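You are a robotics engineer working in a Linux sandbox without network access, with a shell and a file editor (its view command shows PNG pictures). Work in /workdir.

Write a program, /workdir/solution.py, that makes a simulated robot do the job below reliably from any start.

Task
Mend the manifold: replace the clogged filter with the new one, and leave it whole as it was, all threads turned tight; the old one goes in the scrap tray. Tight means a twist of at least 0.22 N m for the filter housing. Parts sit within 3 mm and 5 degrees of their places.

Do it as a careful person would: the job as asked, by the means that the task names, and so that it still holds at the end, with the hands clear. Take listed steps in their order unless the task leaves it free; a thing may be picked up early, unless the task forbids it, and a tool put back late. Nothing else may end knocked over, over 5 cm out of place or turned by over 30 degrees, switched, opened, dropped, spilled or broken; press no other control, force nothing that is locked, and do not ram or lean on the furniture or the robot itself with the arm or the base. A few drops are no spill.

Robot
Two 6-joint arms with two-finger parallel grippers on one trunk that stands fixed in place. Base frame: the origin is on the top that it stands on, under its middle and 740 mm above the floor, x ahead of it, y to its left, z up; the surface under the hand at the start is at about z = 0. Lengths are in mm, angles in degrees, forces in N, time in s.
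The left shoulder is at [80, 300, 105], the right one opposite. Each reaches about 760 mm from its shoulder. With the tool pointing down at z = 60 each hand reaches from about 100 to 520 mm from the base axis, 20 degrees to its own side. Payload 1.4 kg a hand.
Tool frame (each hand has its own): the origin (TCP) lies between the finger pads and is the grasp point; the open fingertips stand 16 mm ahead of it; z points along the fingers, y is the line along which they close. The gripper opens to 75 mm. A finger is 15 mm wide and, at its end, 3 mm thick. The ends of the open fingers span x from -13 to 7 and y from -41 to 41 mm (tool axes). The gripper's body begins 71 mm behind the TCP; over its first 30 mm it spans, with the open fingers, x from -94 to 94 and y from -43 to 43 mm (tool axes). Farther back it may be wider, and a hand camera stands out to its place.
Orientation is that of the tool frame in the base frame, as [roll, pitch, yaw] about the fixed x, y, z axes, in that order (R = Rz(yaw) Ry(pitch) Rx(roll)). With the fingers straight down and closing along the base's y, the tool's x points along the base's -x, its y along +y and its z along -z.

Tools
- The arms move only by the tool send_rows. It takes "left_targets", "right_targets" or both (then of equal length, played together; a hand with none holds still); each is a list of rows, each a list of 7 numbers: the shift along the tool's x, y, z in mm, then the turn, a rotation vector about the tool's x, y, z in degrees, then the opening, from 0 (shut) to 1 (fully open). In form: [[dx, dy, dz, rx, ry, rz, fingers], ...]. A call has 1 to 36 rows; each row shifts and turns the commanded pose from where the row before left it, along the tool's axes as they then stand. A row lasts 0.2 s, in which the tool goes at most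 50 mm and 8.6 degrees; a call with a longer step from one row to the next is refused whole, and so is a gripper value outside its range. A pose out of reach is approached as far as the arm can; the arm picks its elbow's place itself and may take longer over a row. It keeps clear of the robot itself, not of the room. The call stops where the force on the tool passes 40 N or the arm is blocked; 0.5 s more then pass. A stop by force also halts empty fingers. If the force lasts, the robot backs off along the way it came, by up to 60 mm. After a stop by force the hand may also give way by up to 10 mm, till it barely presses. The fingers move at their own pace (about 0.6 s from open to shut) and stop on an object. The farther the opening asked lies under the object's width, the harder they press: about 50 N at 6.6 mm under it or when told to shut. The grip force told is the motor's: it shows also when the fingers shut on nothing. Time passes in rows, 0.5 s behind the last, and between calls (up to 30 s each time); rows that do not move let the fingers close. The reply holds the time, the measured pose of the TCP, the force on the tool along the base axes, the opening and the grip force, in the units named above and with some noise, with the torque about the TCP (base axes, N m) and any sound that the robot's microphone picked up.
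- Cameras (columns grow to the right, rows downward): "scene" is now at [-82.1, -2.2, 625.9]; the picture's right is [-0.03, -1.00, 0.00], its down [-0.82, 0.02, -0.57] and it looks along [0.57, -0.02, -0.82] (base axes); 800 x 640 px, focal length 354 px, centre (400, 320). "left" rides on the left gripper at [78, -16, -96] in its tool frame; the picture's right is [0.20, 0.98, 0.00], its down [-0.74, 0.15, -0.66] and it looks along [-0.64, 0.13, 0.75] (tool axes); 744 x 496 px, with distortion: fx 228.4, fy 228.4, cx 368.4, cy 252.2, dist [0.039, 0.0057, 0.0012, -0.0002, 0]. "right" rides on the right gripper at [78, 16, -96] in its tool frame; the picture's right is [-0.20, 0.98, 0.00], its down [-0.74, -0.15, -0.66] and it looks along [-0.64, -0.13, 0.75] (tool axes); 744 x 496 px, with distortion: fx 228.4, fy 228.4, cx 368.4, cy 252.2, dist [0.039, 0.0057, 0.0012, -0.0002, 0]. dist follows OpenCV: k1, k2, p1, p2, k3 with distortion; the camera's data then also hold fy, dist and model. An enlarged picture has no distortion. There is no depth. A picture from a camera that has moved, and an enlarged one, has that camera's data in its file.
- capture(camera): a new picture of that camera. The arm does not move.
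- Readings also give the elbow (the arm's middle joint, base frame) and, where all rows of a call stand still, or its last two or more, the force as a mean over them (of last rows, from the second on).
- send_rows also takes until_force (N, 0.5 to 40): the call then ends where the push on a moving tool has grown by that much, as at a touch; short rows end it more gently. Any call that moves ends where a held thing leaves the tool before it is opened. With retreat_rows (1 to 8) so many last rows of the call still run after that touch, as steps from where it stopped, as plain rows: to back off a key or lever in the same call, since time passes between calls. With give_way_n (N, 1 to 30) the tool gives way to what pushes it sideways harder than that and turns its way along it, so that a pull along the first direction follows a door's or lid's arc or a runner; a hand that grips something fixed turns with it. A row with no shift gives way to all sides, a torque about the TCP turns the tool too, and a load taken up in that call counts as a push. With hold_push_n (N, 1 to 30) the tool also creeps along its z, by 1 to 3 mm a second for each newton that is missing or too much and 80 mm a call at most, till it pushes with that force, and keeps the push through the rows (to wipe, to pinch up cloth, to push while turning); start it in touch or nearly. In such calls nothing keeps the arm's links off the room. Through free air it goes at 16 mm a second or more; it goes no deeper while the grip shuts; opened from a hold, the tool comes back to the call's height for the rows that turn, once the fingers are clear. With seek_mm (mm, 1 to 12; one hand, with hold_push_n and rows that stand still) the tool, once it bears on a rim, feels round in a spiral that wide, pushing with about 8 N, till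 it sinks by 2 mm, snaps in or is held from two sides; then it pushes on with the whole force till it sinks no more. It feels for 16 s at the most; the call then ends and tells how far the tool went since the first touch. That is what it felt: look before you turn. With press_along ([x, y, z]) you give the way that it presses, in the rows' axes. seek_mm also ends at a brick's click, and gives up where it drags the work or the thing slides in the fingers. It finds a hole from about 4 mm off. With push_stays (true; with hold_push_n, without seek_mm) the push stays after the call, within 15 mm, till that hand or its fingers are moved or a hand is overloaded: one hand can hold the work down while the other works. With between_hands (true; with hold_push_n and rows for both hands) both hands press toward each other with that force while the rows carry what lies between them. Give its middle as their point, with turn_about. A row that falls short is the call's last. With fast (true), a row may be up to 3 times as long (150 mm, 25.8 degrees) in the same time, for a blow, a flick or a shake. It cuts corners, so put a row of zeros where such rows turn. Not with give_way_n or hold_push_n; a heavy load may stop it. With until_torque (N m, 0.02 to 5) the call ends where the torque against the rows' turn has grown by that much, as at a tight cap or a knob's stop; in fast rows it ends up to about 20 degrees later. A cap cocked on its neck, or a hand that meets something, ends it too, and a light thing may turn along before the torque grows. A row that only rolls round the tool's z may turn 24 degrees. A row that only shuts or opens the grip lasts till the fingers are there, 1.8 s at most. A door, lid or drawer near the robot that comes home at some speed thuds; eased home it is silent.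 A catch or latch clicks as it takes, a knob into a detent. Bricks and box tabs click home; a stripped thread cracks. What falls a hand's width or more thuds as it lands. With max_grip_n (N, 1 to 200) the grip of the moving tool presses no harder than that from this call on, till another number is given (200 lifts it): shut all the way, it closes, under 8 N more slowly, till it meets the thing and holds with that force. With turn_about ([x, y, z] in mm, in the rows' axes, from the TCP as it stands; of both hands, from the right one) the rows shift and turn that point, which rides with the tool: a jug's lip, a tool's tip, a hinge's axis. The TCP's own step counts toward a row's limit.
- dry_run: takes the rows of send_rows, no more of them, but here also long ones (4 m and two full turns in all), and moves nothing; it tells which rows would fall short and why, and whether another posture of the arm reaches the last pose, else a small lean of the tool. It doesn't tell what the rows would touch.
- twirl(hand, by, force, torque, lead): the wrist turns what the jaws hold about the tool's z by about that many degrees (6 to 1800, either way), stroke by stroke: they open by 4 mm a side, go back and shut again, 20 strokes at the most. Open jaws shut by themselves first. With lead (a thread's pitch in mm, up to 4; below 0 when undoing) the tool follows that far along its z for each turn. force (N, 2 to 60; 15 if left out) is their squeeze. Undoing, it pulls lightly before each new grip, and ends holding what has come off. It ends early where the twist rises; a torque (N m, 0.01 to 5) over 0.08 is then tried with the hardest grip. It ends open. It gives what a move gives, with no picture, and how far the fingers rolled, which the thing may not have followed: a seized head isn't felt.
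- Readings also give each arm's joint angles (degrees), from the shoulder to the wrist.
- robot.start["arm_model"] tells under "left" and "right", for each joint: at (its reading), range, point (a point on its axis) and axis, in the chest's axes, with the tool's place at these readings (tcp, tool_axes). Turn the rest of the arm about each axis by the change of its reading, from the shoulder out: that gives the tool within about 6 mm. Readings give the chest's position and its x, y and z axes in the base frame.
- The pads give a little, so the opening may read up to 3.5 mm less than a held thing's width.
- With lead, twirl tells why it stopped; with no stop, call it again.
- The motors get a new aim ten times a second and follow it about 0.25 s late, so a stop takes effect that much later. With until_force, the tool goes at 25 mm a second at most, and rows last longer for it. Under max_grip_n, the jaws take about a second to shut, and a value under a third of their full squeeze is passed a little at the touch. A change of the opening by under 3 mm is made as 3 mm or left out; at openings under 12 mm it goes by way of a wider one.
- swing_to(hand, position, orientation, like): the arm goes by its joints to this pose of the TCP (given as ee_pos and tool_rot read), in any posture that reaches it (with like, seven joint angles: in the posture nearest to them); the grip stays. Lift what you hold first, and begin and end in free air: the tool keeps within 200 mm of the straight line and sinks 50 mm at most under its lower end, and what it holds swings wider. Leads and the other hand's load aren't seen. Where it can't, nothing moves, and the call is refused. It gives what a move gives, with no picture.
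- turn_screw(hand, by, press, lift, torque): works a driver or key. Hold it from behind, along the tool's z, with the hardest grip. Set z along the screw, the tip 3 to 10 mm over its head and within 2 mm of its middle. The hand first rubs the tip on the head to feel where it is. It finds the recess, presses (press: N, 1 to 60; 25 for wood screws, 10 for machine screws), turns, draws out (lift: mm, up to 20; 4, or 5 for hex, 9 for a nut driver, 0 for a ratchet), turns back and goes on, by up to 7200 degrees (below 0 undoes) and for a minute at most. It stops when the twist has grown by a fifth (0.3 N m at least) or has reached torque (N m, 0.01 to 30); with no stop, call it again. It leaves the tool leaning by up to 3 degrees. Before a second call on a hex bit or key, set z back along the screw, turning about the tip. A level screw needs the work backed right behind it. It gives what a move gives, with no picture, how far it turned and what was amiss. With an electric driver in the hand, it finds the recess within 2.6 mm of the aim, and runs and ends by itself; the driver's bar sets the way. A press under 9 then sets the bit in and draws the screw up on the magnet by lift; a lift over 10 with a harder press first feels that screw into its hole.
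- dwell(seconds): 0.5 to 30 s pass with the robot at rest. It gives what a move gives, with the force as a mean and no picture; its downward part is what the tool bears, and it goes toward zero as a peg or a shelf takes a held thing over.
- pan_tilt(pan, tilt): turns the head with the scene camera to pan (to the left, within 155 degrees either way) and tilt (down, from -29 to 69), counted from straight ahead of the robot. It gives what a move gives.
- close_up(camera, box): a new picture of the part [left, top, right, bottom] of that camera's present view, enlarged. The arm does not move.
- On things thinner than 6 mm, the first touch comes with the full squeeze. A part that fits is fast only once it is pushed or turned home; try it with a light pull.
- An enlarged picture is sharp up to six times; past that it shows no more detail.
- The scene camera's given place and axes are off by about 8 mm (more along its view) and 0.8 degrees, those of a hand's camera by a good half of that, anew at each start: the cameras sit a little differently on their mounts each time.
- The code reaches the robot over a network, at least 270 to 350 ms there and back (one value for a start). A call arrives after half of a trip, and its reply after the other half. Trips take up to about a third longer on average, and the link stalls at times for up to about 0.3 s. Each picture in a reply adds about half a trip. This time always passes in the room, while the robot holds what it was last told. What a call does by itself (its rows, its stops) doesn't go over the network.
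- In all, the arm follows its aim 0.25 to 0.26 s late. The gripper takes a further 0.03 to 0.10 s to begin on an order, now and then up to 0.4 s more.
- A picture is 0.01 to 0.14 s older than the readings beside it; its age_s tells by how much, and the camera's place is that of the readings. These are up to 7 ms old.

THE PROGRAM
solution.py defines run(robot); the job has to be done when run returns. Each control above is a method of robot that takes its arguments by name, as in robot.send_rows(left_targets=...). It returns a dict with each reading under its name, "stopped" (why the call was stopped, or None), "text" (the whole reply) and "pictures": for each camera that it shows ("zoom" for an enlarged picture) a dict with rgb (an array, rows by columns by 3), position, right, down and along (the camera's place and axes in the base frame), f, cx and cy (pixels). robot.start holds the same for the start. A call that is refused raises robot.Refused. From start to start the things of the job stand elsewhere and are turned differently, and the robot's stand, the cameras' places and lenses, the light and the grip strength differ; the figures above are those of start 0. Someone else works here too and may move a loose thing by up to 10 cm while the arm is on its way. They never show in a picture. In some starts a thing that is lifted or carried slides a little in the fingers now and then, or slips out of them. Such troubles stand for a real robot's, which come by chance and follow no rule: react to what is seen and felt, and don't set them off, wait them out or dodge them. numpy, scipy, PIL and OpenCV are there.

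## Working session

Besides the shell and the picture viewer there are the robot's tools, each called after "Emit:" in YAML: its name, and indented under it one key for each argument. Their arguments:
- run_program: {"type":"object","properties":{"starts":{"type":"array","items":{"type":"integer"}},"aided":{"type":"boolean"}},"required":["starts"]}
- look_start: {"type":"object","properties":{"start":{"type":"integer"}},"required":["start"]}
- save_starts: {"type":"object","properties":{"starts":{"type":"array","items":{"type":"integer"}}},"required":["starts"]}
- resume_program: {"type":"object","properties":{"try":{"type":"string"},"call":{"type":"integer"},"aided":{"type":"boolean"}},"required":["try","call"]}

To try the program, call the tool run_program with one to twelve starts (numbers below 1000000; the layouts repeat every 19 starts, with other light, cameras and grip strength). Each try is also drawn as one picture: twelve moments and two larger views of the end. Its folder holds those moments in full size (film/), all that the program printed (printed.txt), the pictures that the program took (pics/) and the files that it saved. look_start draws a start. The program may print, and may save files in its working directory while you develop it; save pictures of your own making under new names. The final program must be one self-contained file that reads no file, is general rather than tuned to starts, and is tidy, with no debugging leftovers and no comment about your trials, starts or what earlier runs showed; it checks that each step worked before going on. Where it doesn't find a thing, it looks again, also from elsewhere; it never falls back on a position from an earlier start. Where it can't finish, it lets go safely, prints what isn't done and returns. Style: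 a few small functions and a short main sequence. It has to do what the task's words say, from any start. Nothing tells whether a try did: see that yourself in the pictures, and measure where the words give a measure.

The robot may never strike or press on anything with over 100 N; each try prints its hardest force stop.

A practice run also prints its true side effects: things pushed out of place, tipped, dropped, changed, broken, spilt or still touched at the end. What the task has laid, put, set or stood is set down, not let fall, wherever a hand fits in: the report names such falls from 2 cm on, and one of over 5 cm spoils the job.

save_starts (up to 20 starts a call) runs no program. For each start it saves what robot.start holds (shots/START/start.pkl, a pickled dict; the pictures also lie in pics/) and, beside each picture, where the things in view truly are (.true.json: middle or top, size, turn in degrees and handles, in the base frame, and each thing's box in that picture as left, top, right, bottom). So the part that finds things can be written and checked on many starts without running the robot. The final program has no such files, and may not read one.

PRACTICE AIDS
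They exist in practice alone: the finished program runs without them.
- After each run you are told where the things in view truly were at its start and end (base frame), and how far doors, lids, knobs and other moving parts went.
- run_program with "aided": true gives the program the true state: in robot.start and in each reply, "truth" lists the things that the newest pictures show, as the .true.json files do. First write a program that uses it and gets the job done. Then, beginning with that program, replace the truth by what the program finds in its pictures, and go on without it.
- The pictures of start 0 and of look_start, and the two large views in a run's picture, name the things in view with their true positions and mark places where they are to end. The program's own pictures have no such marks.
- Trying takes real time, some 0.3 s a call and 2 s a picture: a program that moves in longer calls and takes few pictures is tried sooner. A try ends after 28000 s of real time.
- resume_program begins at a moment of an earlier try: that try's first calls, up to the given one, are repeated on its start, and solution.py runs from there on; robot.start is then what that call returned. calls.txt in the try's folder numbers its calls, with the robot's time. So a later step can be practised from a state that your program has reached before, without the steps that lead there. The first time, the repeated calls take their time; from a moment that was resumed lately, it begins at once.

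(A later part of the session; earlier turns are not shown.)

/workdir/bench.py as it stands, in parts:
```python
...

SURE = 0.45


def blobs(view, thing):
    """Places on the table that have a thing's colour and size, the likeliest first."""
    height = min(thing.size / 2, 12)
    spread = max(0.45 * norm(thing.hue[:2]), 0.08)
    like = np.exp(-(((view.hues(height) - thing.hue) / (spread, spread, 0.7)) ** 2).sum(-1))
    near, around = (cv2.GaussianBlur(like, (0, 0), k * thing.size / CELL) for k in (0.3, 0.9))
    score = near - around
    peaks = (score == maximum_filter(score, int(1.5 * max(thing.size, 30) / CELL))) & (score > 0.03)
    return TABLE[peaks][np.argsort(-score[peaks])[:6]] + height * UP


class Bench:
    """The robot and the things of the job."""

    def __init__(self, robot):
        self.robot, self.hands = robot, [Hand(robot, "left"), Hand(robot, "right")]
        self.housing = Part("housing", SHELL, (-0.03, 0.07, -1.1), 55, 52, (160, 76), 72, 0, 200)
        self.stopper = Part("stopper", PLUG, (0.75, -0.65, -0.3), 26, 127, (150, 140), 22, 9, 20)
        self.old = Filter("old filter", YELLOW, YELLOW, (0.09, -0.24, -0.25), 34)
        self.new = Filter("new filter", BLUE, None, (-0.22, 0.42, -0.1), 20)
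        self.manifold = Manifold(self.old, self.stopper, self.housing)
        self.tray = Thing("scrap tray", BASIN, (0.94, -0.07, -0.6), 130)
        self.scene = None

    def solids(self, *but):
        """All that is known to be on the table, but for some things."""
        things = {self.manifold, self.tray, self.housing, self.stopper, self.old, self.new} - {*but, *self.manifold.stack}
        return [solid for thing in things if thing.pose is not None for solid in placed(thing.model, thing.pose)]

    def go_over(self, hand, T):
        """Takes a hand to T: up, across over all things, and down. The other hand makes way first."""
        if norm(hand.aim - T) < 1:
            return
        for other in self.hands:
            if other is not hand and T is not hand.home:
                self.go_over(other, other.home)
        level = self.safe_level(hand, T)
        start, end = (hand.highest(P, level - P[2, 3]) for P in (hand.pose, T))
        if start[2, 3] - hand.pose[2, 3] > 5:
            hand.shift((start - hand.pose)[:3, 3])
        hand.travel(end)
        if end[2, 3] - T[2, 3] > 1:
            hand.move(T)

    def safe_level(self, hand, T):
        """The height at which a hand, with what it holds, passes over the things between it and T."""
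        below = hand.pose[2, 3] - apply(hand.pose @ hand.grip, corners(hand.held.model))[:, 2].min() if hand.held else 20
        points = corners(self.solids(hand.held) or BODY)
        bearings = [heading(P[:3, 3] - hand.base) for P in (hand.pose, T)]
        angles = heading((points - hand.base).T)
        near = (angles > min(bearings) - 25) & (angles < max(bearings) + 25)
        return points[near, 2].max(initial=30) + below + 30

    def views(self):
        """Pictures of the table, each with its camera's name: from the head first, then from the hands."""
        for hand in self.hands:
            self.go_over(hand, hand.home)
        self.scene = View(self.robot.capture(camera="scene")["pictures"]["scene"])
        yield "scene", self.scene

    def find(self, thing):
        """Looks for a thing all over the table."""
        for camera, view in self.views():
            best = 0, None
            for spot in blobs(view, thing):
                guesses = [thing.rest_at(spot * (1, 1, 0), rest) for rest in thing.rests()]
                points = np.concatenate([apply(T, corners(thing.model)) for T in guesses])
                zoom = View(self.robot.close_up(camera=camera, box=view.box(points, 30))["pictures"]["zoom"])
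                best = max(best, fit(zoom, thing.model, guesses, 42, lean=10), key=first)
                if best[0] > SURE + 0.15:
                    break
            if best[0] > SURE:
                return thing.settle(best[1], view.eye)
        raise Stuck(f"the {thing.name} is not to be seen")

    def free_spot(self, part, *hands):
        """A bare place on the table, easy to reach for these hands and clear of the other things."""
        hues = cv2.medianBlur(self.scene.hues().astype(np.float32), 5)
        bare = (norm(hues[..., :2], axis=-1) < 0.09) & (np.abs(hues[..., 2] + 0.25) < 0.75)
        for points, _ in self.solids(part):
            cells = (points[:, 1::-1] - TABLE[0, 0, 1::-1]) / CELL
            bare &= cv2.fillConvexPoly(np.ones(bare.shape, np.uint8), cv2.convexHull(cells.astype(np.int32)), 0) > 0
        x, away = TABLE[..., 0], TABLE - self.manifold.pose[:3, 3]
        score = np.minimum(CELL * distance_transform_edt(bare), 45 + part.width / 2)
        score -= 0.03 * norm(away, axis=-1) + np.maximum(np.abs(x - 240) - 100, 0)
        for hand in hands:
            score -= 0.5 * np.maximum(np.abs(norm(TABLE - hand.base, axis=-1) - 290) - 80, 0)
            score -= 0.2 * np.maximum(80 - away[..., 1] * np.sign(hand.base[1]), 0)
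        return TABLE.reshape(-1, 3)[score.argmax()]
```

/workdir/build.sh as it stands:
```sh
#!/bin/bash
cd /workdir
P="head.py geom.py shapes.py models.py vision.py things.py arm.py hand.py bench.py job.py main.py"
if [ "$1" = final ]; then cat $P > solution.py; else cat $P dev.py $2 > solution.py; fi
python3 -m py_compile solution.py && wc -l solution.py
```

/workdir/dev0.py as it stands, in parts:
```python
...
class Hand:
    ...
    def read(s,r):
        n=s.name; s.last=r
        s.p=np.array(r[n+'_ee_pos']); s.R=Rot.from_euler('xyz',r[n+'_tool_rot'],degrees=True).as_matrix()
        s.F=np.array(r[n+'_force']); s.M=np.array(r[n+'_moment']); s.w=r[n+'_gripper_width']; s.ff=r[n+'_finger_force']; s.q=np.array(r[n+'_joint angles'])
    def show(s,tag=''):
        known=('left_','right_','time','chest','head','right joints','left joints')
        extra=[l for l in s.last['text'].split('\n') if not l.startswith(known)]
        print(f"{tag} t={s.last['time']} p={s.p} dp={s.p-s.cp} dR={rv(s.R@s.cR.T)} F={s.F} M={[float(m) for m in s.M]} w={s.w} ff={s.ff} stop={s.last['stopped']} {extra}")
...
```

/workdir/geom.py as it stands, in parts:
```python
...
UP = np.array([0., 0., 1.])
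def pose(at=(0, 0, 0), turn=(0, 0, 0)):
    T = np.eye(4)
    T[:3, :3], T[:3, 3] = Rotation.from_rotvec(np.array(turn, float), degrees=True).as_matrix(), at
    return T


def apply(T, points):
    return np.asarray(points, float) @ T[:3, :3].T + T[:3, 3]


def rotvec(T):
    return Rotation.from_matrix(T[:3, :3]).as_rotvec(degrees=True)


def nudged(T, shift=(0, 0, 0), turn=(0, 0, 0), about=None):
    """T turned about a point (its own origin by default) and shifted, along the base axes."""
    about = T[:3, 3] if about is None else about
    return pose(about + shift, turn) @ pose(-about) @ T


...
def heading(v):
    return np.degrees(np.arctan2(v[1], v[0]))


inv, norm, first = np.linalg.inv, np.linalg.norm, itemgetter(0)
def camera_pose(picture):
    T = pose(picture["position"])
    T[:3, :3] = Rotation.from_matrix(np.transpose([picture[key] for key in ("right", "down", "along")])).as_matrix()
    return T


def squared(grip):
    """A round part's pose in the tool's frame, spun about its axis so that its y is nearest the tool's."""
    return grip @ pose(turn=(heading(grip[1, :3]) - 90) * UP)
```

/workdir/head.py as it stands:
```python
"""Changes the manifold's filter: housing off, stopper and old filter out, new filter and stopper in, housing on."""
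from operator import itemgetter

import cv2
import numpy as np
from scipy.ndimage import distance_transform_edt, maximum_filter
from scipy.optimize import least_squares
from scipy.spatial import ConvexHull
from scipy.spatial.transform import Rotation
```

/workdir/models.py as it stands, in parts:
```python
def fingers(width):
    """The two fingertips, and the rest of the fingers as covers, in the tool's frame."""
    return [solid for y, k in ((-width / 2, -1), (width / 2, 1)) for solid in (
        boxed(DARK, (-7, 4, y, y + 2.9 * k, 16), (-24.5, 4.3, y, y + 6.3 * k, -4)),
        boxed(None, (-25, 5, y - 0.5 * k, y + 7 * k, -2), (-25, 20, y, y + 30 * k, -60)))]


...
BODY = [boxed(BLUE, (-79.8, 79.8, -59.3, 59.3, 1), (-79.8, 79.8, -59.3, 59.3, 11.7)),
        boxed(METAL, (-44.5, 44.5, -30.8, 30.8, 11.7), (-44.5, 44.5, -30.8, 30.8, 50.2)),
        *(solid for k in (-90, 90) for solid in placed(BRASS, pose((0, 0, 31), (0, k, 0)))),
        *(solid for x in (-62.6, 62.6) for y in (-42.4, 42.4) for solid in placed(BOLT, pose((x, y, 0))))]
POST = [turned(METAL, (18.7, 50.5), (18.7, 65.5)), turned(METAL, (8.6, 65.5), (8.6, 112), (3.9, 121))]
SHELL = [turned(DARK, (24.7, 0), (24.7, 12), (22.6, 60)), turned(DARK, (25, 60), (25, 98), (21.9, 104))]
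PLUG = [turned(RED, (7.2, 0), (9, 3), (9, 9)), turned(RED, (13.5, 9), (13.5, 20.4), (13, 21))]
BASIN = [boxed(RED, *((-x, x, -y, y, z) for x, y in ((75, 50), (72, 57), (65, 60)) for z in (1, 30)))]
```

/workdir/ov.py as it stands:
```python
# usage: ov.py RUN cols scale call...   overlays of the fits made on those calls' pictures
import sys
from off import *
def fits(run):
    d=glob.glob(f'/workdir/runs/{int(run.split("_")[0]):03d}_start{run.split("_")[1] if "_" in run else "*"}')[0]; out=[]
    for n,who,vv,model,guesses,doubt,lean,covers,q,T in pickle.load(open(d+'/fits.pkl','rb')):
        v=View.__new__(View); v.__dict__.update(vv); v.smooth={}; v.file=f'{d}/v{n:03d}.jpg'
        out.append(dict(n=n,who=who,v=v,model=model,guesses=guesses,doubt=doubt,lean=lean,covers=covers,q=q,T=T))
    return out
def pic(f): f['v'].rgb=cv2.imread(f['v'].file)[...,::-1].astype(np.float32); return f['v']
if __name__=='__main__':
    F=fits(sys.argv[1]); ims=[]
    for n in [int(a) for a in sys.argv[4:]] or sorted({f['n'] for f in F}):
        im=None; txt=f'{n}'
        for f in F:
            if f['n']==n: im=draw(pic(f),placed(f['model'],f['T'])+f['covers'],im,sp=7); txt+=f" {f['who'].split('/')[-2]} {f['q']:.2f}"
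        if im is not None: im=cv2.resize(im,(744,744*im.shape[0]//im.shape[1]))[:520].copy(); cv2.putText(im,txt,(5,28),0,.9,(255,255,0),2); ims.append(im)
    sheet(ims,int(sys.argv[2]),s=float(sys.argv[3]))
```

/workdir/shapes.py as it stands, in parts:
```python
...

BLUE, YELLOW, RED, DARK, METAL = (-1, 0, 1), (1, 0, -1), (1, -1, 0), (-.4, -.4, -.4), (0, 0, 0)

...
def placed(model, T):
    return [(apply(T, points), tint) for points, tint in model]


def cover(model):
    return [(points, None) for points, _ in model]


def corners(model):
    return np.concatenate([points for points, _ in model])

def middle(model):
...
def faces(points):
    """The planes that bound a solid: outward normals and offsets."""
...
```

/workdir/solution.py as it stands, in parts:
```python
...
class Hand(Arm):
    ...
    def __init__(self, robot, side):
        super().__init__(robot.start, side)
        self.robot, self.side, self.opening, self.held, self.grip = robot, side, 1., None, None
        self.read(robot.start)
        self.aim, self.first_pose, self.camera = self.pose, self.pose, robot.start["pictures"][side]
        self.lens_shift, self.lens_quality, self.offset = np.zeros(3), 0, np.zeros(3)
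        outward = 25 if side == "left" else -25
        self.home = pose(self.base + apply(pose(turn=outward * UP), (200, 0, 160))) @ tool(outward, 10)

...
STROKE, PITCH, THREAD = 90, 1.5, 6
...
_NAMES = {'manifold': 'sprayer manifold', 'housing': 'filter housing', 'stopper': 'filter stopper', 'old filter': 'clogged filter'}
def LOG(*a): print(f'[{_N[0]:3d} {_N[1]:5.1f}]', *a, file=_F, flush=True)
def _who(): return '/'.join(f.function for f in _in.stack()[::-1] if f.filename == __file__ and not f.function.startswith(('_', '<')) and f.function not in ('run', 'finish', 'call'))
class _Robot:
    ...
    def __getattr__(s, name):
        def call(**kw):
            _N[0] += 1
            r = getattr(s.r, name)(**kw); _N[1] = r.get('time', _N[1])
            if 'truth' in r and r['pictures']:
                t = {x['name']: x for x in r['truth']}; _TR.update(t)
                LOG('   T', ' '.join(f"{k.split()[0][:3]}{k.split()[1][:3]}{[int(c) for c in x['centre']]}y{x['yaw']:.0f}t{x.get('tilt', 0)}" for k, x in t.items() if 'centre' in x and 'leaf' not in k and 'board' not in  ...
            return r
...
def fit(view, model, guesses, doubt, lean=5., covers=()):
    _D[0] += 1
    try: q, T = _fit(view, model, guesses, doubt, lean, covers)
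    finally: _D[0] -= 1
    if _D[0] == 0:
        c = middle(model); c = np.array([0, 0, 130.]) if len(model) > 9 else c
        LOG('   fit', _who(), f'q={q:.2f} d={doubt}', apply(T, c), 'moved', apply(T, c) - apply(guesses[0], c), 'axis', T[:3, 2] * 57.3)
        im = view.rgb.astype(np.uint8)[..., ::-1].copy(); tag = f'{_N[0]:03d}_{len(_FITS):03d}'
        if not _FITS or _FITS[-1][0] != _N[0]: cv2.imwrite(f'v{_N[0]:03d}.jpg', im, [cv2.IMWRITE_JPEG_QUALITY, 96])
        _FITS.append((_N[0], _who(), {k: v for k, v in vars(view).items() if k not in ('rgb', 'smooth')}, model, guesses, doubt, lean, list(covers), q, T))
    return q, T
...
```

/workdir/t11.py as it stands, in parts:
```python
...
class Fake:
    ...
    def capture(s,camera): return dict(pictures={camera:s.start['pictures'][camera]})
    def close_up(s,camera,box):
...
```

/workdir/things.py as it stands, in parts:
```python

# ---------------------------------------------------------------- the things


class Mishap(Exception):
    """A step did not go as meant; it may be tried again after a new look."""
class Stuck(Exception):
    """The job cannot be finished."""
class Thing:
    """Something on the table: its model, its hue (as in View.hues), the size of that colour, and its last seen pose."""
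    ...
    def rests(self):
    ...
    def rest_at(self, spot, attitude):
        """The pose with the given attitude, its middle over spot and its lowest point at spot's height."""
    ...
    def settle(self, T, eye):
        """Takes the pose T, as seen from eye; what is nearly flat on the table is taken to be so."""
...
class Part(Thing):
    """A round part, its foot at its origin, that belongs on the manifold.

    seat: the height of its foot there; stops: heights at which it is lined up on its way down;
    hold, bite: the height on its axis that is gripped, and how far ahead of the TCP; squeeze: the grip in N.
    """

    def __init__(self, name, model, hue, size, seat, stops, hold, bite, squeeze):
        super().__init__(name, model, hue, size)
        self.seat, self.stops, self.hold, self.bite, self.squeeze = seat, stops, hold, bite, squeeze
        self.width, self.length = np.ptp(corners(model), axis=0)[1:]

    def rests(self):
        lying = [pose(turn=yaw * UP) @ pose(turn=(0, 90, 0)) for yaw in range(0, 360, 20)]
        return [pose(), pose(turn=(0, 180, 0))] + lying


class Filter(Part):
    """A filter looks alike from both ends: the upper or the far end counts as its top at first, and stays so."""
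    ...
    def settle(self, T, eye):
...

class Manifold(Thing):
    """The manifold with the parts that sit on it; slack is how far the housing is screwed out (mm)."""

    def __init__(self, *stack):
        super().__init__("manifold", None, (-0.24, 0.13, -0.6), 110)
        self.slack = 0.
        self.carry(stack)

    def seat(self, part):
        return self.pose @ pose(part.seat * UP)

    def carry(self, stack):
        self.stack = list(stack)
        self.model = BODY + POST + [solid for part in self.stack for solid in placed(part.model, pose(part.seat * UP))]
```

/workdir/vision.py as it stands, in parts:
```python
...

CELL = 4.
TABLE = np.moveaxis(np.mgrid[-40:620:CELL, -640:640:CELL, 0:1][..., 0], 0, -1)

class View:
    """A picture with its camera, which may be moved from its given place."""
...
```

```bash
cd /workdir; mkdir -p old1; cp *.py build.sh old1/
cat > arm.py <<'EOF'

# ---------------------------------------------------------------- arms and hands


def tool(azimuth, tilt):
    """The tool pointing down, its fingertips swung out toward azimuth by tilt; the camera is on the other side."""
    return pose(turn=azimuth * UP) @ pose(turn=(0, 180 - tilt, 0))


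class Arm:
    """The joints of one arm; their turns count from the angles at the start."""

    def __init__(self, start, side):
        model, moving = start["arm_model"][side], [0, 1, 3, 4, 5, 6]
        self.zero, self.limits, self.axes, self.points = (
            np.array(model[key], float)[moving] for key in ("at", "range", "axis", "point"))
        self.points += start["chest position"]
        self.tool = pose(np.add(model["tcp"], start["chest position"]))
        self.tool[:3, :3] = np.transpose(model["tool_axes"])
        self.base = self.points[0] * [1, 1, 0]

    def forward(self, turns):
        """The tool's pose, and how it changes with each joint."""
        T, lines = np.eye(4), []
        for axis, point, turn in zip(self.axes, self.points, turns):
            lines.append((T[:3, :3] @ axis, apply(T, point)))
            T = T @ nudged(np.eye(4), turn=turn * axis, about=point)
        T = T @ self.tool
        return T, np.array([np.r_[np.radians(np.cross(axis, T[:3, 3] - point)), 3 * axis] for axis, point in lines])

    def joints(self, T):
        """The turns that put the tool at T (far beyond the limits if there are none)."""
        turns = np.array([heading(T[:3, 3] - self.base), 0, 0, 0, 0, 0])
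        for _ in range(25):
            now, rates = self.forward(turns)
            gap = np.r_[T[:3, 3] - now[:3, 3], 3 * rotvec(T @ inv(now))]
            if norm(gap) < 1:
                return turns
            step = np.linalg.solve(rates @ rates.T + 0.05 * np.eye(6), rates @ gap)
            turns += step * min(1, 35 / np.abs(step).max())
        return np.full(6, 360.)

    def margin(self, T):
        """How many degrees the joints stay inside their limits with the tool at T (below 0: out of reach)."""
        return np.min((self.limits.T - self.zero - self.joints(T)) * [[-1], [1]])

    def highest(self, T, rise):
        """T raised by rise, or by as much of it as the arm reaches."""
        while rise > 0 and self.margin(nudged(T, rise * UP)) < 2:
            rise -= 4
        return nudged(T, max(rise, 0) * UP)

    def sweep(self, A, B):
        """Poses, a row apart, through which the joints take the tool evenly from A to B."""
        ends = self.joints(A), self.joints(B)
        if np.abs(ends).max() >= 360:
            raise Mishap("a pose is out of reach")
        rough = [self.forward(turns)[0] for turns in np.linspace(*ends, 11)]
        count = 2 + int(10 * max(rows_between(*pair, 36) for pair in zip(rough, rough[1:])))
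        return [self.forward(turns)[0] for turns in np.linspace(*ends, count)[1:-1]] + [B]


def rows_between(A, B, pace):
    """The rows that it takes from A to B, at pace mm and at 7.5 degrees a row."""
    return max(norm(B[:3, 3] - A[:3, 3]) / pace, norm(rotvec(inv(A) @ B)) / 7.5)
EOF
cat > hand.py <<'EOF'


class Hand(Arm):
    """An arm with its gripper and camera. Its poses are in the frame of its own readings.

    aim: the commanded pose; grip: the held part's pose in the tool's frame;
    offset: where it sees the manifold, against where the head does.
    """

    def __init__(self, robot, side):
        super().__init__(robot.start, side)
        self.robot, self.side, self.opening, self.held, self.grip = robot, side, 1., None, None
        self.read(robot.start)
        self.aim, self.first_pose, self.camera = self.pose, self.pose, robot.start["pictures"][side]
        self.lens_shift, self.lens_quality, self.offset = np.zeros(3), 0, np.zeros(3)
        self.home = self.post(25, 160, 10)

    def post(self, outward, height, tilt):
        """A pose near the arm's base, turned away from the robot's middle by outward."""
        azimuth = outward * np.sign(self.base[1])
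        return pose(self.base + apply(pose(turn=azimuth * UP), (200, 0, height))) @ tool(azimuth, tilt)

    def read(self, reply):
        at, angles, force, moment, self.width = (
            reply[f"{self.side}_{key}"] for key in ("ee_pos", "tool_rot", "force", "moment", "gripper_width"))
        self.pose = pose(at, Rotation.from_euler("xyz", angles, degrees=True).as_rotvec(degrees=True))
        self.push, self.twist = force[2], moment[2]

    def follow(self, poses, **options):
        """Takes the commanded pose through poses, one a row; tells whether it got to the end."""
        rows = []
        for T in poses[:36]:
            step = inv(self.aim) @ T
            shift, turn = step[:3, 3].round(1), rotvec(step).round(2)
            rows.append([*shift.tolist(), *turn.tolist(), self.opening])
            self.aim = self.aim @ pose(shift, turn)
        return self.finish(self.robot.send_rows(**{f"{self.side}_targets": rows}, **options)) and (
            len(poses) <= 36 or self.follow(poses[36:], **options))

    def finish(self, reply):
        self.read(reply)
        short = reply["stopped"] or "out of reach" in reply["text"]
        if short:
            self.aim = self.pose
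        if self.held and self.width < self.held.width - 8:
            part, self.held = self.held, None
            raise Mishap(f"the {part.name} slipped out of the fingers")
        return not short

    def move(self, T, pace=20., **options):
        """Takes the commanded pose straight to T, by at most pace mm a row."""
        shift, turn = T[:3, 3] - self.aim[:3, 3], rotvec(T @ inv(self.aim))
        shares = np.linspace(0, 1, 2 + int(rows_between(self.aim, T, pace)))[1:]
        return self.follow([nudged(self.aim, share * shift, share * turn) for share in shares], **options)

    def rise(self, by):
        return self.move(nudged(self.aim, by * UP))

    def reach(self, T, within=1.2, pace=20.):
        """Brings the measured pose to T, making up for sag and friction."""
        for _ in range(6):
            shift, turn = T[:3, 3] - self.pose[:3, 3], rotvec(T @ inv(self.pose))
            if max(norm(shift), norm(turn)) < within:
                return
            if not self.move(nudged(self.aim, shift, turn), pace) and norm((T - self.pose)[:3, 3]) > 8:
                raise Mishap(f"the {self.side} hand was held up")

    def lower(self, depth):
        """Goes down in steps, by depth at most; tells whether something bears the hand."""
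        heights = [np.inf, self.pose[2, 3]]
        while heights[1] - heights[-1] < depth:
            stopped = not self.rise(-4)
            if stopped or heights[-2] - self.pose[2, 3] < 3 and self.push > 4:
                self.rise(0 if stopped else 5)
                return True
            heights.append(self.pose[2, 3])
        return False

    def open(self, width=75.):
        self.held, self.opening = None, min(width / 75, 1.)
        self.move(self.aim)

    def shut_on(self, part):
        self.opening = 0.
        self.move(self.aim, max_grip_n=part.squeeze)
        if not -6 < self.width - part.width < 3:
            raise Mishap(f"the fingers missed the {part.name}")
        self.held = part

    def view(self, points, margin):
        """An enlarged picture of points from this hand's camera; the hand's pose is renewed with it."""
        now = self.pose @ pose(-self.lens_shift) @ inv(self.first_pose)
        box = View(self.camera, now).box(points, margin)
        picture = self.robot.close_up(camera=self.side, box=box)["pictures"]["zoom"]
        self.pose = camera_pose(picture) @ inv(camera_pose(self.camera)) @ self.first_pose
        return View(picture, pose(-self.pose[:3, :3] @ self.lens_shift))

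    def calibrate(self):
        """Finds how far the camera sits off its given place, from where it sees the fingertips."""
        model = fingers(self.width)
        view = self.view(apply(self.pose, corners(model[::2])), 15)
        quality, T = fit(view, model, [self.pose], 18, lean=0.1)
        if quality > self.lens_quality:
            self.lens_quality, self.lens_shift = quality, self.lens_shift + (inv(self.pose) @ T)[:3, 3]

    def see(self, thing, guess, doubt, view=None, covers=()):
        """The pose of a thing that is expected within doubt of guess, or failing that a little farther off."""
        view = view or self.view(apply(guess, corners(thing.model)), doubt + 10)
        covers = [*covers, *placed(cover(fingers(self.width + 2 * bool(self.held))), self.pose)]
        if self.held not in (None, thing):
            covers += placed(cover(self.held.model), self.pose @ self.grip)
        for wider in (0, 10):
            quality, T = fit(view, thing.model, [guess], doubt + wider, 5 + wider, covers)
            if quality > SURE:
                return T
        raise Mishap(f"the {thing.name} is not where it was")

    def see_held(self, view=None, covers=()):
        """Renews the pose of the held part in the fingers."""
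        T = self.see(self.held, self.pose @ self.grip, 5, view, covers)
        self.grip = squared(inv(self.pose) @ T)
EOF
python3 - <<'EOF'
s=open('things.py').read()
s=s.replace('''        self.width, self.length = np.ptp(corners(model), axis=0)[1:]
''','''        self.width, self.length = np.ptp(corners(model), axis=0)[1:]
        self.askew = False
''')
s=s[:s.index('class Manifold')]+'''class Housing(Part):
    """The housing; slack is how far it is screwed out (mm), as counted from the strokes."""

    def __init__(self):
        super().__init__("housing", SHELL, (-0.03, 0.07, -1.1), 55, seat=52, stops=(160, 76), hold=72, bite=0, squeeze=200)
        self.slack, self.tight = 0., True

    def screw(self, slack, tight=False):
        self.seat += np.clip(slack, 0, THREAD) - np.clip(self.slack, 0, THREAD)
        self.slack, self.tight = slack, tight


class Manifold(Thing):
    """The manifold with the parts that sit on it."""

    def __init__(self, *stack):
        super().__init__("manifold", None, (-0.24, 0.13, -0.6), 110)
        self.carry(stack)

    def seat(self, part):
        return self.pose @ pose(part.seat * UP)

    def carry(self, stack):
        self.stack = list(stack)
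        self.model = BODY + POST + [solid for part in self.stack for solid in placed(part.model, pose(part.seat * UP))]

    def lose(self, part):
        self.carry([other for other in self.stack if other is not part])
'''
s=s.replace("# ---------------------------------------------------------------- the things\n","# ---------------------------------------------------------------- the things\n\nPITCH, THREAD = 1.5, 6.\n")
open('things.py','w').write(s)
s=open('shapes.py').read()
s=s.replace("BLUE, YELLOW, RED, DARK, METAL = (-1, 0, 1), (1, 0, -1), (1, -1, 0), (-.4, -.4, -.4), (0, 0, 0)","BLUE, YELLOW, OLIVE, RED, DARK, METAL = (-1, 0, 1), (1, 0, -1), (0, 1, -1), (1, -1, 0), (-.4, -.4, -.4), (0, 0, 0)")
open('shapes.py','w').write(s)
s=open('vision.py').read()
s=s.replace("CELL = 4.\n","SURE, CELL = 0.45, 4.\n")
open('vision.py','w').write(s)

s=open('bench.py').read()
s=s.replace("\nSURE = 0.45\n","")
a,b=s.index('class Bench'),s.index('    def free_spot')
s=s[:a]+'''class Bench:
    """The robot and the things of the job; unsure is a part that may or may not be on the manifold."""

    def __init__(self, robot):
        self.robot, self.hands = robot, [Hand(robot, "left"), Hand(robot, "right")]
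        self.housing = Housing()
        self.stopper = Part("stopper", PLUG, (0.75, -0.65, -0.3), 26, seat=127, stops=(150, 142), hold=22, bite=9, squeeze=20)
        self.old = Filter("old filter", OLIVE, OLIVE, (0.09, -0.24, -0.25), 34)
        self.new = Filter("new filter", BLUE, None, (-0.22, 0.42, -0.1), 20)
        self.manifold = Manifold(self.old, self.stopper, self.housing)
        self.tray = Thing("scrap tray", BASIN, (0.94, -0.07, -0.6), 130)
        self.scene, self.unsure, self.scrapped = None, None, False

    def loose(self):
        """The things that are neither on the manifold nor in a hand."""
        away = self.manifold.stack + [hand.held for hand in self.hands]
        return [thing for thing in (self.tray, self.old, self.new, self.stopper, self.housing) if thing not in away]

    def solids(self, *but):
        """All that is known to be on the table, but for some things."""
        things = [thing for thing in (self.manifold, *self.loose()) if thing not in but and thing.pose is not None]
        return [solid for thing in things for solid in placed(thing.model, thing.pose)]

    def go_over(self, hand, T):
        """Takes a hand to T: up, across over all things, and down. The other hand makes way first."""
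        if rows_between(hand.aim, T, 7.5) < 0.2:
            return
        for other in self.hands:
            if other is not hand and T is not hand.home:
                self.go_over(other, other.home)
        level = self.safe_level(hand, T)
        start, end = (hand.highest(P, level - P[2, 3]) for P in (hand.aim, T))
        for last in (start, end, T):
            if rows_between(hand.aim, last, 7.5) > 0.2 and not (
                    hand.follow(hand.sweep(hand.aim, end)) if last is end else hand.move(last, 25)):
                raise Mishap(f"the {hand.side} hand was held up")

    def safe_level(self, hand, T):
        """The height at which a hand, with what it holds, passes over the things between it and T."""
        lowest = apply(hand.grip, corners(hand.held.model)) if hand.held else 20 * UP
        below = max(np.max(-lowest @ P[2, :3]) for P in (hand.aim, T))
        points = corners(self.solids() or BODY)
        bearings = [heading(P[:3, 3] - hand.base) for P in (hand.aim, T)]
        angles = heading((points - hand.base).T)
        near = (angles > min(bearings) - 25) & (angles < max(bearings) + 25)
        return points[near, 2].max(initial=30) + below + 35

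    def get_ready(self):
        for hand in self.hands:
            hand.calibrate()
            self.go_over(hand, hand.home)
            hand.calibrate()

    def clear_hands(self):
        """Takes both hands out of the way; only a part that is off the manifold stays in the fingers."""
        for hand in self.hands:
            if hand.opening == 0 and hand.held in (None, *self.manifold.stack):
                hand.open(hand.width + 26)
        for hand in sorted(self.hands, key=lambda hand: abs(hand.pose[1, 3])):
            self.go_over(hand, hand.home)

    def look(self, camera):
        return View(self.robot.capture(camera=camera)["pictures"][camera])

    def views(self):
        """Pictures of the table, each with its camera's name: from the head first, then from elsewhere."""
        yield "scene", self.scene
        for hand in self.hands:
            for outward in (-50, -10, 55):
                self.go_over(hand, hand.post(outward, 205, 20))
                for camera in ("scene", hand.side):
                    yield camera, self.look(camera)

    def candidates(self, thing):
        """Guesses at a thing's pose, each set with an enlarged picture of the place."""
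        for camera, view in self.views():
            last = [] if thing.pose is None else [[thing.pose]]
            for guesses in last + [[thing.rest_at(spot, rest) for rest in thing.rests()] for spot in blobs(view, thing)]:
                points = np.concatenate([apply(T, corners(thing.model)) for T in guesses])
                yield View(self.robot.close_up(camera=camera, box=view.box(points, 35))["pictures"]["zoom"]), guesses
            yield None, None

    def find(self, thing):
        """Looks for a thing where it last was, then all over the table. Gives the picture that shows it best."""
        best = 0, None, None
        for zoom, guesses in self.candidates(thing):
            if zoom:
                best = max(best, (*fit(zoom, thing.model, guesses, 42, lean=10), zoom), key=first)
            if best[0] > SURE + 0.15 * bool(zoom):
                thing.settle(best[1], best[2].eye)
                return best[2]
        raise Stuck(f"the {thing.name} is not to be seen")

    def survey(self):
        """Clears the hands and finds all things anew."""
        self.clear_hands()
        self.scene, manifold, part = self.look("scene"), self.manifold, self.unsure
        manifold.lose(part)
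        zoom = self.find(manifold)
        if part in self.loose() and fit(zoom, part.model, [manifold.seat(part)], 12, 10)[0] > SURE:
            manifold.carry(manifold.stack + [part])
        self.unsure = None
        for thing in self.loose():
            if not (self.scrapped and thing in (self.tray, self.old)):
                self.find(thing)
        if self.old in self.loose():
            inside = apply(inv(self.tray.pose) @ self.old.pose, middle(self.old.model))
            self.scrapped |= (np.abs(inside) < (65, 50, 45)).all()

'''+s[b:]
s=s.replace("    return TABLE[peaks][np.argsort(-score[peaks])[:6]] + height * UP","    return TABLE[peaks][np.argsort(-score[peaks])[:6]]")
s=s.replace('''    def free_spot(self, part, *hands):
        """A bare place on the table, easy to reach for these hands and clear of the other things."""''','''    def free_spot(self, part, hand):
        """A bare place on the table, easy to reach for a hand and clear of the other things."""''')
s=s.replace('''        for hand in hands:
            score -= 0.5 * np.maximum(np.abs(norm(TABLE - hand.base, axis=-1) - 290) - 80, 0)
            score -= 0.2 * np.maximum(80 - away[..., 1] * np.sign(hand.base[1]), 0)
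''','''        score -= 0.5 * np.maximum(np.abs(norm(TABLE - hand.base, axis=-1) - 290) - 80, 0)
        score -= 0.2 * np.maximum(80 - away[..., 1] * np.sign(hand.base[1]), 0)
''')
open('bench.py','w').write(s)
EOF
cat > job.py <<'EOF'

# ---------------------------------------------------------------- planning grips

STROKE = 90


def ease(hand, poses, width, solids):
    """Above 0 if the tool can take these poses, clear of the table and of solids; the larger the better."""
    y = width / 2
    hull = [(x, k * side, z) for k in (-1, 1) for xs, side, z in (
        ((-7, 4), y + 3, 16), ((-18, 12), y + 8, -10), ((-30, 0, 30), y + 15, -35), ((-42, 0, 42), y + 25, -58),
        ((-42, 60, 94), 35, -80), ((-42, 94), 35, -115), ((-45, 45), 45, -160), ((-45, 45), 45, -210)) for x in xs]
    points, T = np.concatenate([apply(T, hull) for T in poses]), poses[0]
    room = min([30] + [(points @ normals.T + offsets).max(1).min() for normals, offsets in solids])
    if room < 3 or points[:, 2].min() < 1 or hand.margin(T) < 2:
        return 0
    joints = min(30, *(hand.margin(T) for T in poses))
    plain = tool(heading(T[:3, 3] - hand.base), 30)
    odd = 0.02 * norm(rotvec(T @ inv(plain))) + 0.1 * max(points[:, 0].max() - max(T[0, 3] + 60, 340), 0)
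    return (joints > 2) * max(min(room, 2 * joints) + 0.05 * (room + joints) - odd, 0.1)


def grips(bench, hand, part):
    """Tool poses that can take a part where it rests, each with its ease."""
    mounted, axis = part in bench.manifold.stack, part.pose[:3, 2]
    ways = [(azimuth, 30) for azimuth in range(0, 360, 10)] if abs(axis[2]) > 0.7 else [
        (heading(axis) + end, tilt) for end in (0, 180) for tilt in (30, 15, 0)]
    at = apply(part.pose, (part.hold if axis[2] > -0.7 else min(part.hold, 32)) * UP)
    floor = corners(placed(part.model, part.pose))[:, 2].min()
    solids = [faces(points) for points, _ in (
        bench.solids(bench.manifold) + placed(BODY, bench.manifold.pose) if mounted else bench.solids(part))]
    for way in ways:
        G = pose(at) @ tool(*way) @ pose((2, 0, -part.bite))
        G = nudged(G, max(0, floor + 3.5 - apply(G, [(-7, 0, 16), (4, 0, 16)])[:, 2].min()) * UP)
        poses = [G, nudged(G, (part.stops[0] - part.seat + 15 if mounted else 60) * UP)]
        if mounted and part is bench.housing:
            poses += [nudged(G, 30 * UP, k * STROKE / 2 * UP) for k in (-1, 1)]
        yield ease(hand, poses, part.width + 26, solids), hand, G


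def stances(hand, part, grip, spot, leans, rise, solids):
    """Poses at spot, leaning by one of leans, that a hand can give a part with this grip, each with its ease.

    For a part that lies on the table it counts most that its top points to the arm, so that it can be stood up.
    """
    solids = [faces(points) for points, _ in solids]
    inward = (hand.base - spot) / norm(hand.base - spot)
    for lean in leans:
        for azimuth in range(0, 360, 8):
            T = part.rest_at(spot, pose(turn=azimuth * UP) @ pose(turn=(0, lean, 0)))
            G = T @ inv(grip)
            score = ease(hand, [G, nudged(G, rise * UP)], part.width + 16, solids)
            yield score + (score > 6 and lean == 90) * 100 * (1 + T[:3, 2] @ inward), T


def plan(bench, part, goal):
    """A hand, its pose on the part and the part's end pose, for a goal that gives each hand's stances; or None."""
    holding = [(1, hand, None) for hand in bench.hands if hand.held is part]
    if part in bench.manifold.stack:
        part.pose = bench.manifold.seat(part)
    for hand in bench.hands:
        pass
    ways = holding or sorted((way for hand in bench.hands for way in grips(bench, hand, part)), key=first, reverse=True)
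    tried = []
    for score, hand, G in ways:
        grip = hand.grip if G is None else squared(inv(G) @ part.pose)
        if score > 0 and not any(hand is other and norm(grip - like) < 1 for other, like in tried):
            tried.append((hand, grip))
            score, T = max(stances(hand, part, grip, *goal(hand)), key=first)
            if score > 0:
                return hand, G, T


# ---------------------------------------------------------------- taking and leaving parts


def close_in(bench, hand, part, G):
    """Brings the open fingers round a part by sight, to the pose G that was planned for it. Gives the pose reached."""
    mounted = part in bench.manifold.stack
    thing = bench.manifold if mounted else part
    relative, T = inv(thing.pose) @ G, nudged(thing.pose, hand.offset * mounted)
    over = corners(placed(part.model, part.pose))[:, 2].max() + 48 - G[2, 3]
    bench.go_over(hand, hand.highest(T @ relative, over))
    hand.open(part.width + 30)
    for rise, doubt in ((over - 26, 35), (0, 12), (0, 6)):
        T = hand.see(thing, T, doubt)
        hand.reach(nudged(T @ relative, rise * UP), within=1.2 + doubt // 10)
    if mounted:
        hand.offset = apply(T, 130 * UP) - apply(thing.pose, 130 * UP)
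    hand.grip = squared(inv(hand.pose) @ T @ inv(thing.pose) @ part.pose)
    return T @ relative


def filter_came_along(hand):
    """Whether the stem of the held stopper is still hidden."""
    stem, head = placed(PLUG, hand.pose @ hand.grip)
    return fit(hand.view(stem[0], 15), [stem], [np.eye(4)], 2, covers=cover([head]))[0] < SURE / 2


def take(bench, hand, part, G):
    """Grips a part and lifts it straight up, till it is clear of the manifold if it sat on it."""
    G, mounted = close_in(bench, hand, part, G), part in bench.manifold.stack
    height = part.stops[0] - part.seat if mounted else 35
    if mounted and part is bench.housing:
        unscrew(hand, part, G)
    else:
        hand.shut_on(part)
    bench.manifold.lose(part)
    part.askew = False
    for share in (0.5, 1) if height > 40 else (1,):
        hand.reach(nudged(G, share * height * UP), within=5, pace=12)
    hand.see_held()
    if mounted and part is bench.stopper and filter_came_along(hand):
        hand.lower(2 * height)
        hand.open(part.width + 30)
        raise Mishap("the filter came up with the stopper")


def set_down(bench, hand, T, into=None):
    """Sets the held part down by touch at the pose T, on the table or into a thing, and lets go."""
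    part = hand.held
    bench.go_over(hand, nudged(T @ inv(hand.grip), (80 if into else 50) * UP))
    if into:
        T = hand.see(into, into.pose, 35) @ inv(into.pose) @ T
    with suppress(Mishap):
        hand.see_held()
    hand.reach(nudged(T @ inv(hand.grip), 26 * UP), within=4)
    if not hand.lower(60):
        raise Mishap(f"nothing bore the {part.name} where it was to be set down")
    part.pose = hand.pose @ hand.grip
    hand.open(part.width + 24)
    hand.rise(45)


def sight(bench, hand, M, doubt):
    """The manifold's pose and the held part's pose on it, from one picture."""
    points = np.r_[apply(M, corners(POST + BODY[1:2])), apply(hand.pose @ hand.grip, corners(hand.held.model))]
    view = hand.view(points, doubt + 5)
    hand.see_held(view, placed(cover(bench.manifold.model), M) if doubt < 10 else ())
    M = hand.see(bench.manifold, M, doubt, view)
    return M, inv(M) @ hand.pose @ hand.grip


def line_up(bench, hand, M, P):
    """Brings the held part by sight to the pose P on the manifold's axis. Gives the manifold's pose as seen."""
    for _ in range(5):
        hand.reach(M @ P @ inv(hand.grip), within=1)
        M, now = sight(bench, hand, M, 5)
        if norm(now[:2, 3]) < 1.2 and abs(now[2, 3] - P[2, 3]) < 3 and norm(now[:2, 2]) < 0.03:
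            break
    return M


def seated(part, P, slack=3.):
    return norm(P[:2, 3]) < slack and abs(P[2, 3] - part.seat) < slack + 1 and P[2, 2] > np.cos(np.radians(2 * slack))


def insert(bench, hand, M, spin):
    """Lowers the held part onto its seat. Gives the manifold's pose as seen."""
    part = hand.held
    for _ in range(4):
        for height, below in zip(part.stops, (*part.stops[1:], part.seat - 15)):
            M = line_up(bench, hand, M, pose(height * UP) @ spin)
            if hand.lower(height - below - 3):
                break
        M, now = sight(bench, hand, M, 5)
        if seated(part, now, 4):
            return M
        hand.rise(part.stops[0] - now[2, 3])
    raise Mishap(f"the {part.name} does not go onto its seat")


def check_seat(bench, hand, part, M):
    """Looks whether a part that was let go sits as it should, and counts it to the manifold."""
    manifold, P = bench.manifold, M @ pose(part.seat * UP)
    manifold.lose(part)
    part.askew = True
    view = hand.view(np.r_[apply(M, corners(BODY[1:2])), apply(P, corners(part.model))], 15)
    P = hand.see(part, P, 6, view, placed(cover(manifold.model), M))
    M = hand.see(manifold, M, 6, view, placed(cover(part.model), P))
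    if not seated(part, inv(M) @ P):
        raise Mishap(f"the {part.name} sits askew")
    part.askew = False
    manifold.carry(manifold.stack + [part])


# ---------------------------------------------------------------- the thread


def regrip(hand, housing, G, way):
    """Grips the housing for a stroke, to undo it (way 1) or do it up (-1). G is the grip, less the housing's height."""
    start = nudged(G, housing.seat * UP, -way * STROKE / 2 * UP)
    hand.open()
    hand.move(start)
    hand.reach(start, within=5)
    hand.shut_on(housing)
    housing.screw(housing.slack + way * PITCH * STROKE / 360)


def unscrew(hand, housing, G):
    """Undoes the housing. The last strokes pull lightly, so that it rises once it is free."""
    G = nudged(G, -housing.seat * UP)
    while housing.slack < 2 * THREAD:
        regrip(hand, housing, G, 1)
        height, pull = hand.pose[2, 3], 22 * (housing.slack > 0.8 * THREAD)
        if pull:
            hand.rise(pull)
        hand.move(nudged(hand.aim, turn=STROKE * UP))
        if pull and hand.pose[2, 3] > height + 6:
            housing.screw(THREAD)
            return hand.rise(12)
        if pull:
            hand.rise(-pull)
    raise Stuck("the housing does not come off")


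def screw_on(hand, housing, G):
    """Does the housing up in whole strokes till it is snug, then in small steps till it is tight."""
    G, snug = nudged(G, -housing.seat * UP), False
    while housing.slack > -THREAD / 2:
        regrip(hand, housing, G, -1)
        end = nudged(hand.aim, turn=-STROKE * UP)
        if not snug and hand.move(end, until_torque=0.22) and hand.twist < 0.25:
            continue
        while rotvec(hand.aim @ inv(end))[2] > 2:
            hand.move(nudged(hand.aim, turn=-3 * UP))
            if hand.twist > 0.55:
                hand.move(nudged(hand.aim, turn=3 * UP))
                return housing.screw(0, tight=True)
        snug = hand.twist > 0.2
    raise Stuck("the housing does not get tight")
EOF
sed -i '/^    for hand in bench.hands:$/{N;/\n        pass$/d}' job.py
cat > main.py <<'EOF'


# ---------------------------------------------------------------- the job


def fetch(bench, part, goal):
    """Takes a part so that it can go to a goal: gives the hand and the part's pose there, or None if no grip fits."""
    found = plan(bench, part, goal)
    if found:
        hand, G, T = found
        if not hand.held:
            take(bench, hand, part, G)
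        return hand, T


def set_aside(bench, part, leans=(0, 90)):
    """Puts a part on a free place of the table: upright if the grip allows it, else lying."""
    for lean in leans:
        found = fetch(bench, part, lambda hand: (bench.free_spot(part, hand), (lean,), 50, bench.solids(part)))
        if found:
            return set_down(bench, *found)
    raise Stuck(f"the {part.name} cannot be taken from where it is")


def scrap(bench, part):
    floor = bench.tray.pose[:3, 3] + 4 * UP
    found = fetch(bench, part, lambda hand: (floor, (70, -70, 89), 80, bench.solids(part, bench.tray)))
    if not found:
        return set_aside(bench, part)
    set_down(bench, *found, into=bench.tray)


def put_on(bench, part):
    manifold, rise = bench.manifold, part.stops[0] - part.seat
    solids = bench.solids(part, manifold) + placed(BODY, manifold.pose)
    found = fetch(bench, part, lambda hand: (manifold.seat(part)[:3, 3], (0,), rise + 15, solids))
    if not found:
        return set_aside(bench, part, leans=(90, 0))
    hand, T = found
    bench.go_over(hand, hand.highest(nudged(T @ inv(hand.grip), hand.offset + rise * UP), 25))
    M, _ = sight(bench, hand, nudged(manifold.pose, hand.offset), 35)
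    M = insert(bench, hand, M, pose(turn=rotvec(inv(manifold.pose) @ T)))
    hand.open(part.width + 30)
    check_seat(bench, hand, part, M)


def tighten(bench, housing):
    housing.pose = bench.manifold.seat(housing)
    score, hand, G = max((way for hand in bench.hands for way in grips(bench, hand, housing)), key=first)
    if not score:
        raise Stuck("the housing is out of reach")
    planned, G = G, close_in(bench, hand, housing, G)
    screw_on(hand, housing, G)
    hand.open()
    check_seat(bench, hand, housing, G @ inv(planned) @ bench.manifold.pose)


def next_step(bench):
    """What is to be done next and with which part, or None."""
    stack, whole = bench.manifold.stack, [bench.new, bench.stopper, bench.housing]
    for hand in bench.hands:
        if hand.held:
            return set_aside, hand.held
    if stack and (bench.old in stack[:-1] or stack[-1].askew):
        return set_aside, stack[-1]
    if not bench.scrapped:
        return scrap, bench.old
    if stack != whole:
        return put_on, whole[len(stack)]
    return None if bench.housing.tight else (tighten, bench.housing)


def mend(bench):
    for _ in range(25):
        part = bench.unsure
        try:
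            bench.survey()
            todo = next_step(bench)
            if not todo:
                return
            step, part = todo
            step(bench, part)
        except Mishap as why:
            print(f"Looking again: {why}.")
            bench.unsure = part
    raise Stuck("too much went wrong")


def run(robot):
    bench = Bench(robot)
    try:
        bench.get_ready()
        mend(bench)
        print("The manifold is mended.")
    except (Stuck, Mishap, robot.Refused) as why:
        print(f"Not done: {why}.")
EOF
sed -i 's/^from operator import itemgetter/from contextlib import suppress\nfrom operator import itemgetter/' head.py
cat > dev.py <<'EOF'


# ================================================================ development wrapper (not in the final file)
import pickle as _pk, traceback as _tb, inspect as _in, time as _tm
np.set_printoptions(precision=1, suppress=True, linewidth=220)
_F = open('log.txt', 'w'); _N = [0, 0.]; _TR = {}; _FITS = []; _RESUME = None; _LAST = ['']
def LOG(*a): print(f'[{_N[0]:3d} {_N[1]:5.1f}]', *a, file=_F, flush=True)
def _who():
    f, out = _in.currentframe(), []
    while f:
        n = f.f_code.co_name
        if f.f_code.co_filename == LOG.__code__.co_filename and not n.startswith(('_', '<')) and n not in ('run', 'mend', 'finish', 'follow', 'move', 'call', 'fit', 'fetch', 'rise'): out.append(n)
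        f = f.f_back
    return '/'.join(out[::-1][-3:])
class _Robot:
    def __init__(s, r): s.r, s.start, s.Refused = r, _RESUME['start'] if _RESUME else r.start, r.Refused
    def __getattr__(s, name):
        def call(**kw):
            _N[0] += 1
            r = getattr(s.r, name)(**kw); _N[1] = r.get('time', _N[1])
            if 'truth' in r and r['pictures']:
                _TR.update({x['name']: x for x in r['truth']})
                t = ' '.join(f"{k.split()[0][:3]}{k.split()[1][:3]}{[int(c) for c in x['centre']]}y{x['yaw']:.0f}t{x.get('tilt', 0)}" for k, x in _TR.items() if 'centre' in x and 'leaf' not in k and 'board' not in k).replace(', ', ',').split()
                if set(t) - set(_LAST): LOG('   T', *[x for x in t if x not in _LAST]); _LAST[:] = t
            return r
        return call
_finish = Hand.finish
def _fin(s, r):
    s.read(r); known = ('left_', 'right_', 'time', 'chest', 'head', 'right joints', 'left joints'); aim = s.aim
    extra = [l for l in r['text'].split('\n') if l and not l.startswith(known)]
    LOG(_who(), s.side[0], s.pose[:3, 3], 'e', (s.pose - aim)[:3, 3], rotvec(s.pose @ inv(aim)), 'F', np.array(r[s.side + '_force']), 'Mz', s.twist, 'w', s.width, r[s.side + '_finger_force'], extra or '')
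    return _finish(s, r)
Hand.finish = _fin
_fit = fit; _D = [0]
def fit(view, model, guesses, doubt, lean=5., covers=()):
    _D[0] += 1
    try: q, T = _fit(view, model, guesses, doubt, lean, covers)
    finally: _D[0] -= 1
    if _D[0] == 0:
        c = middle(model); c = np.array([0, 0, 130.]) if len(model) > 9 else c
        name = {1: 'tray', 2: 'sto/hou', 4: 'fing', 5: 'filter'}.get(len(model), 'mani')
        LOG('   fit', _who(), name, f'q={q:.2f} d={doubt}', apply(T, c), 'moved', apply(T, c) - apply(guesses[0], c), 'axis', T[:3, 2] * 57.3)
        if not _FITS or _FITS[-1][0] != _N[0]: cv2.imwrite(f'v{_N[0]:03d}.jpg', view.rgb.astype(np.uint8)[..., ::-1].copy(), [cv2.IMWRITE_JPEG_QUALITY, 96])
        _FITS.append((_N[0], _who(), {k: v for k, v in vars(view).items() if k not in ('rgb', 'smooth')}, model, guesses, doubt, lean, list(covers), q, T))
    return q, T
_seated = seated
def seated(part, P, *a): ok = _seated(part, P, *a); LOG('   seated', part.name, ok, P[:3, 3] - part.seat * UP, P[:2, 2] * 57.3); return ok
_plan = plan
def plan(bench, part, goal):
    t = _tm.process_time(); r = _plan(bench, part, goal)
    d = lambda h, G: f'{G[:3, 3]} z{G[:3, 2] * 57.3} x{G[:3, 0] * 57.3} m{h.margin(G):.0f}'
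    LOG('   plan', part.name, f'{_tm.process_time() - t:.1f}s', r and (r[0].side, r[1] is not None and d(r[0], r[1]), r[1] is not None and d(r[0], r[2] @ inv(squared(inv(r[1]) @ part.pose)))))
    return r
_THINGS = ('housing', 'stopper', 'old', 'new', 'manifold', 'tray')
_survey = Bench.survey
def _sv(b):
    nm = lambda x: next((k for k in _THINGS if getattr(b, k) is x), None)
    st = {k: v for k, v in b.robot.start.items() if k not in ('truth', 'pictures', 'text')}
    st['pictures'] = {c: {**p, 'rgb': np.zeros(p['rgb'].shape, np.uint8)} for c, p in b.robot.start['pictures'].items() if c != 'scene'}
    import zlib
    S = dict(start=st, n=_N[0], unsure=nm(b.unsure), scrapped=b.scrapped, stack=[nm(p) for p in b.manifold.stack], held=[nm(h.held) for h in b.hands],
             things={k: {a: v for a, v in vars(getattr(b, k)).items() if a in ('pose', 'askew', 'slack', 'tight') or (a == 'seat' and k == 'housing')} for k in _THINGS},
             hands=[{a: getattr(h, a) for a in ('aim', 'pose', 'opening', 'grip', 'lens_shift', 'lens_quality', 'offset', 'width')} for h in b.hands])
    open(f'state{_N[0]:03d}.z', 'wb').write(zlib.compress(_pk.dumps(S))); LOG('== survey', S['stack'], 'unsure', S['unsure'], 'held', S['held'])
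    _survey(b)
Bench.survey = _sv
_ready = Bench.get_ready
def _rd(b):
    S = _RESUME
    if not S: return _ready(b)
    g = lambda k: k and getattr(b, k)
    for k, d in S['things'].items(): vars(g(k)).update(d)
    for h, d, k in zip(b.hands, S['hands'], S['held']): vars(h).update(d); h.held = g(k)
    b.manifold.carry([g(k) for k in S['stack']]); b.unsure, b.scrapped = g(S['unsure']), S['scrapped']; _N[0] = S['n']
Bench.get_ready = _rd
_print = print
def print(*a, **k):
    if 'file' not in k: LOG('!!', *a)
    _print(*a, **k)
_run = run
def run(robot):
    try: _run(_Robot(robot))
    except Exception as e: LOG(_tb.format_exc()); print('EXC', repr(e), 'at call', _N)
    finally: _pk.dump(_FITS, open('fits.pkl', 'wb'))
EOF
cat > res.sh <<'EOF'
#!/bin/bash
# res.sh RUN START CALL [extra.py]: dev build that resumes from a saved survey state
cd /workdir; f=runs/$(printf %03d $1)_start$2/state$(printf %03d $3).z
python3 -c "
import base64;print('import base64, zlib; _RESUME = _pk.loads(zlib.decompress(base64.b64decode(%r)))' % base64.b64encode(open('$f','rb').read()))" > tmp/res.py
[ -n "$4" ] && cat $4 >> tmp/res.py
./build.sh dev tmp/res.py
EOF
cat > lg.sh <<'EOF'
#!/bin/bash
# lg.sh RUN START from to  : compact log
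f=$(ls -d /workdir/runs/$(printf %03d $1)_start$2)/log.txt
awk -v a=${3:-0} -v b=${4:-99999} '{ if (match($0,/^\[ *[0-9]+/)) {n=substr($0,2,RLENGTH-1)+0} if (n>=a && n<=b) print }' $f | sed -E 's/  +/ /g; s/\[ /[/g; s/ \]/]/g' | cut -c1-${W:-200}
EOF
chmod +x res.sh lg.sh; sed -i "s/f\['who'\].split('\/')\[-2\]/f['who'].split('\/')[-2:][0]/" ov.py
./build.sh dev; grep -n "def plan" -A16 job.py
```

```text
1108 solution.py
56:def plan(bench, part, goal):
57-    """A hand, its pose on the part and the part's end pose, for a goal that gives each hand's stances; or None."""
58-    holding = [(1, hand, None) for hand in bench.hands if hand.held is part]
59-    if part in bench.manifold.stack:
60-        part.pose = bench.manifold.seat(part)
61-    ways = holding or sorted((way for hand in bench.hands for way in grips(bench, hand, part)), key=first, reverse=True)
62-    tried = []
63-    for score, hand, G in ways:
64-        grip = hand.grip if G is None else squared(inv(G) @ part.pose)
65-        if score > 0 and not any(hand is other and norm(grip - like) < 1 for other, like in tried):
66-            tried.append((hand, grip))
67-            score, T = max(stances(hand, part, grip, *goal(hand)), key=first)
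68-            if score > 0:
69-                return hand, G, T
70-
71-
72-# ---------------------------------------------------------------- taking and leaving parts
```

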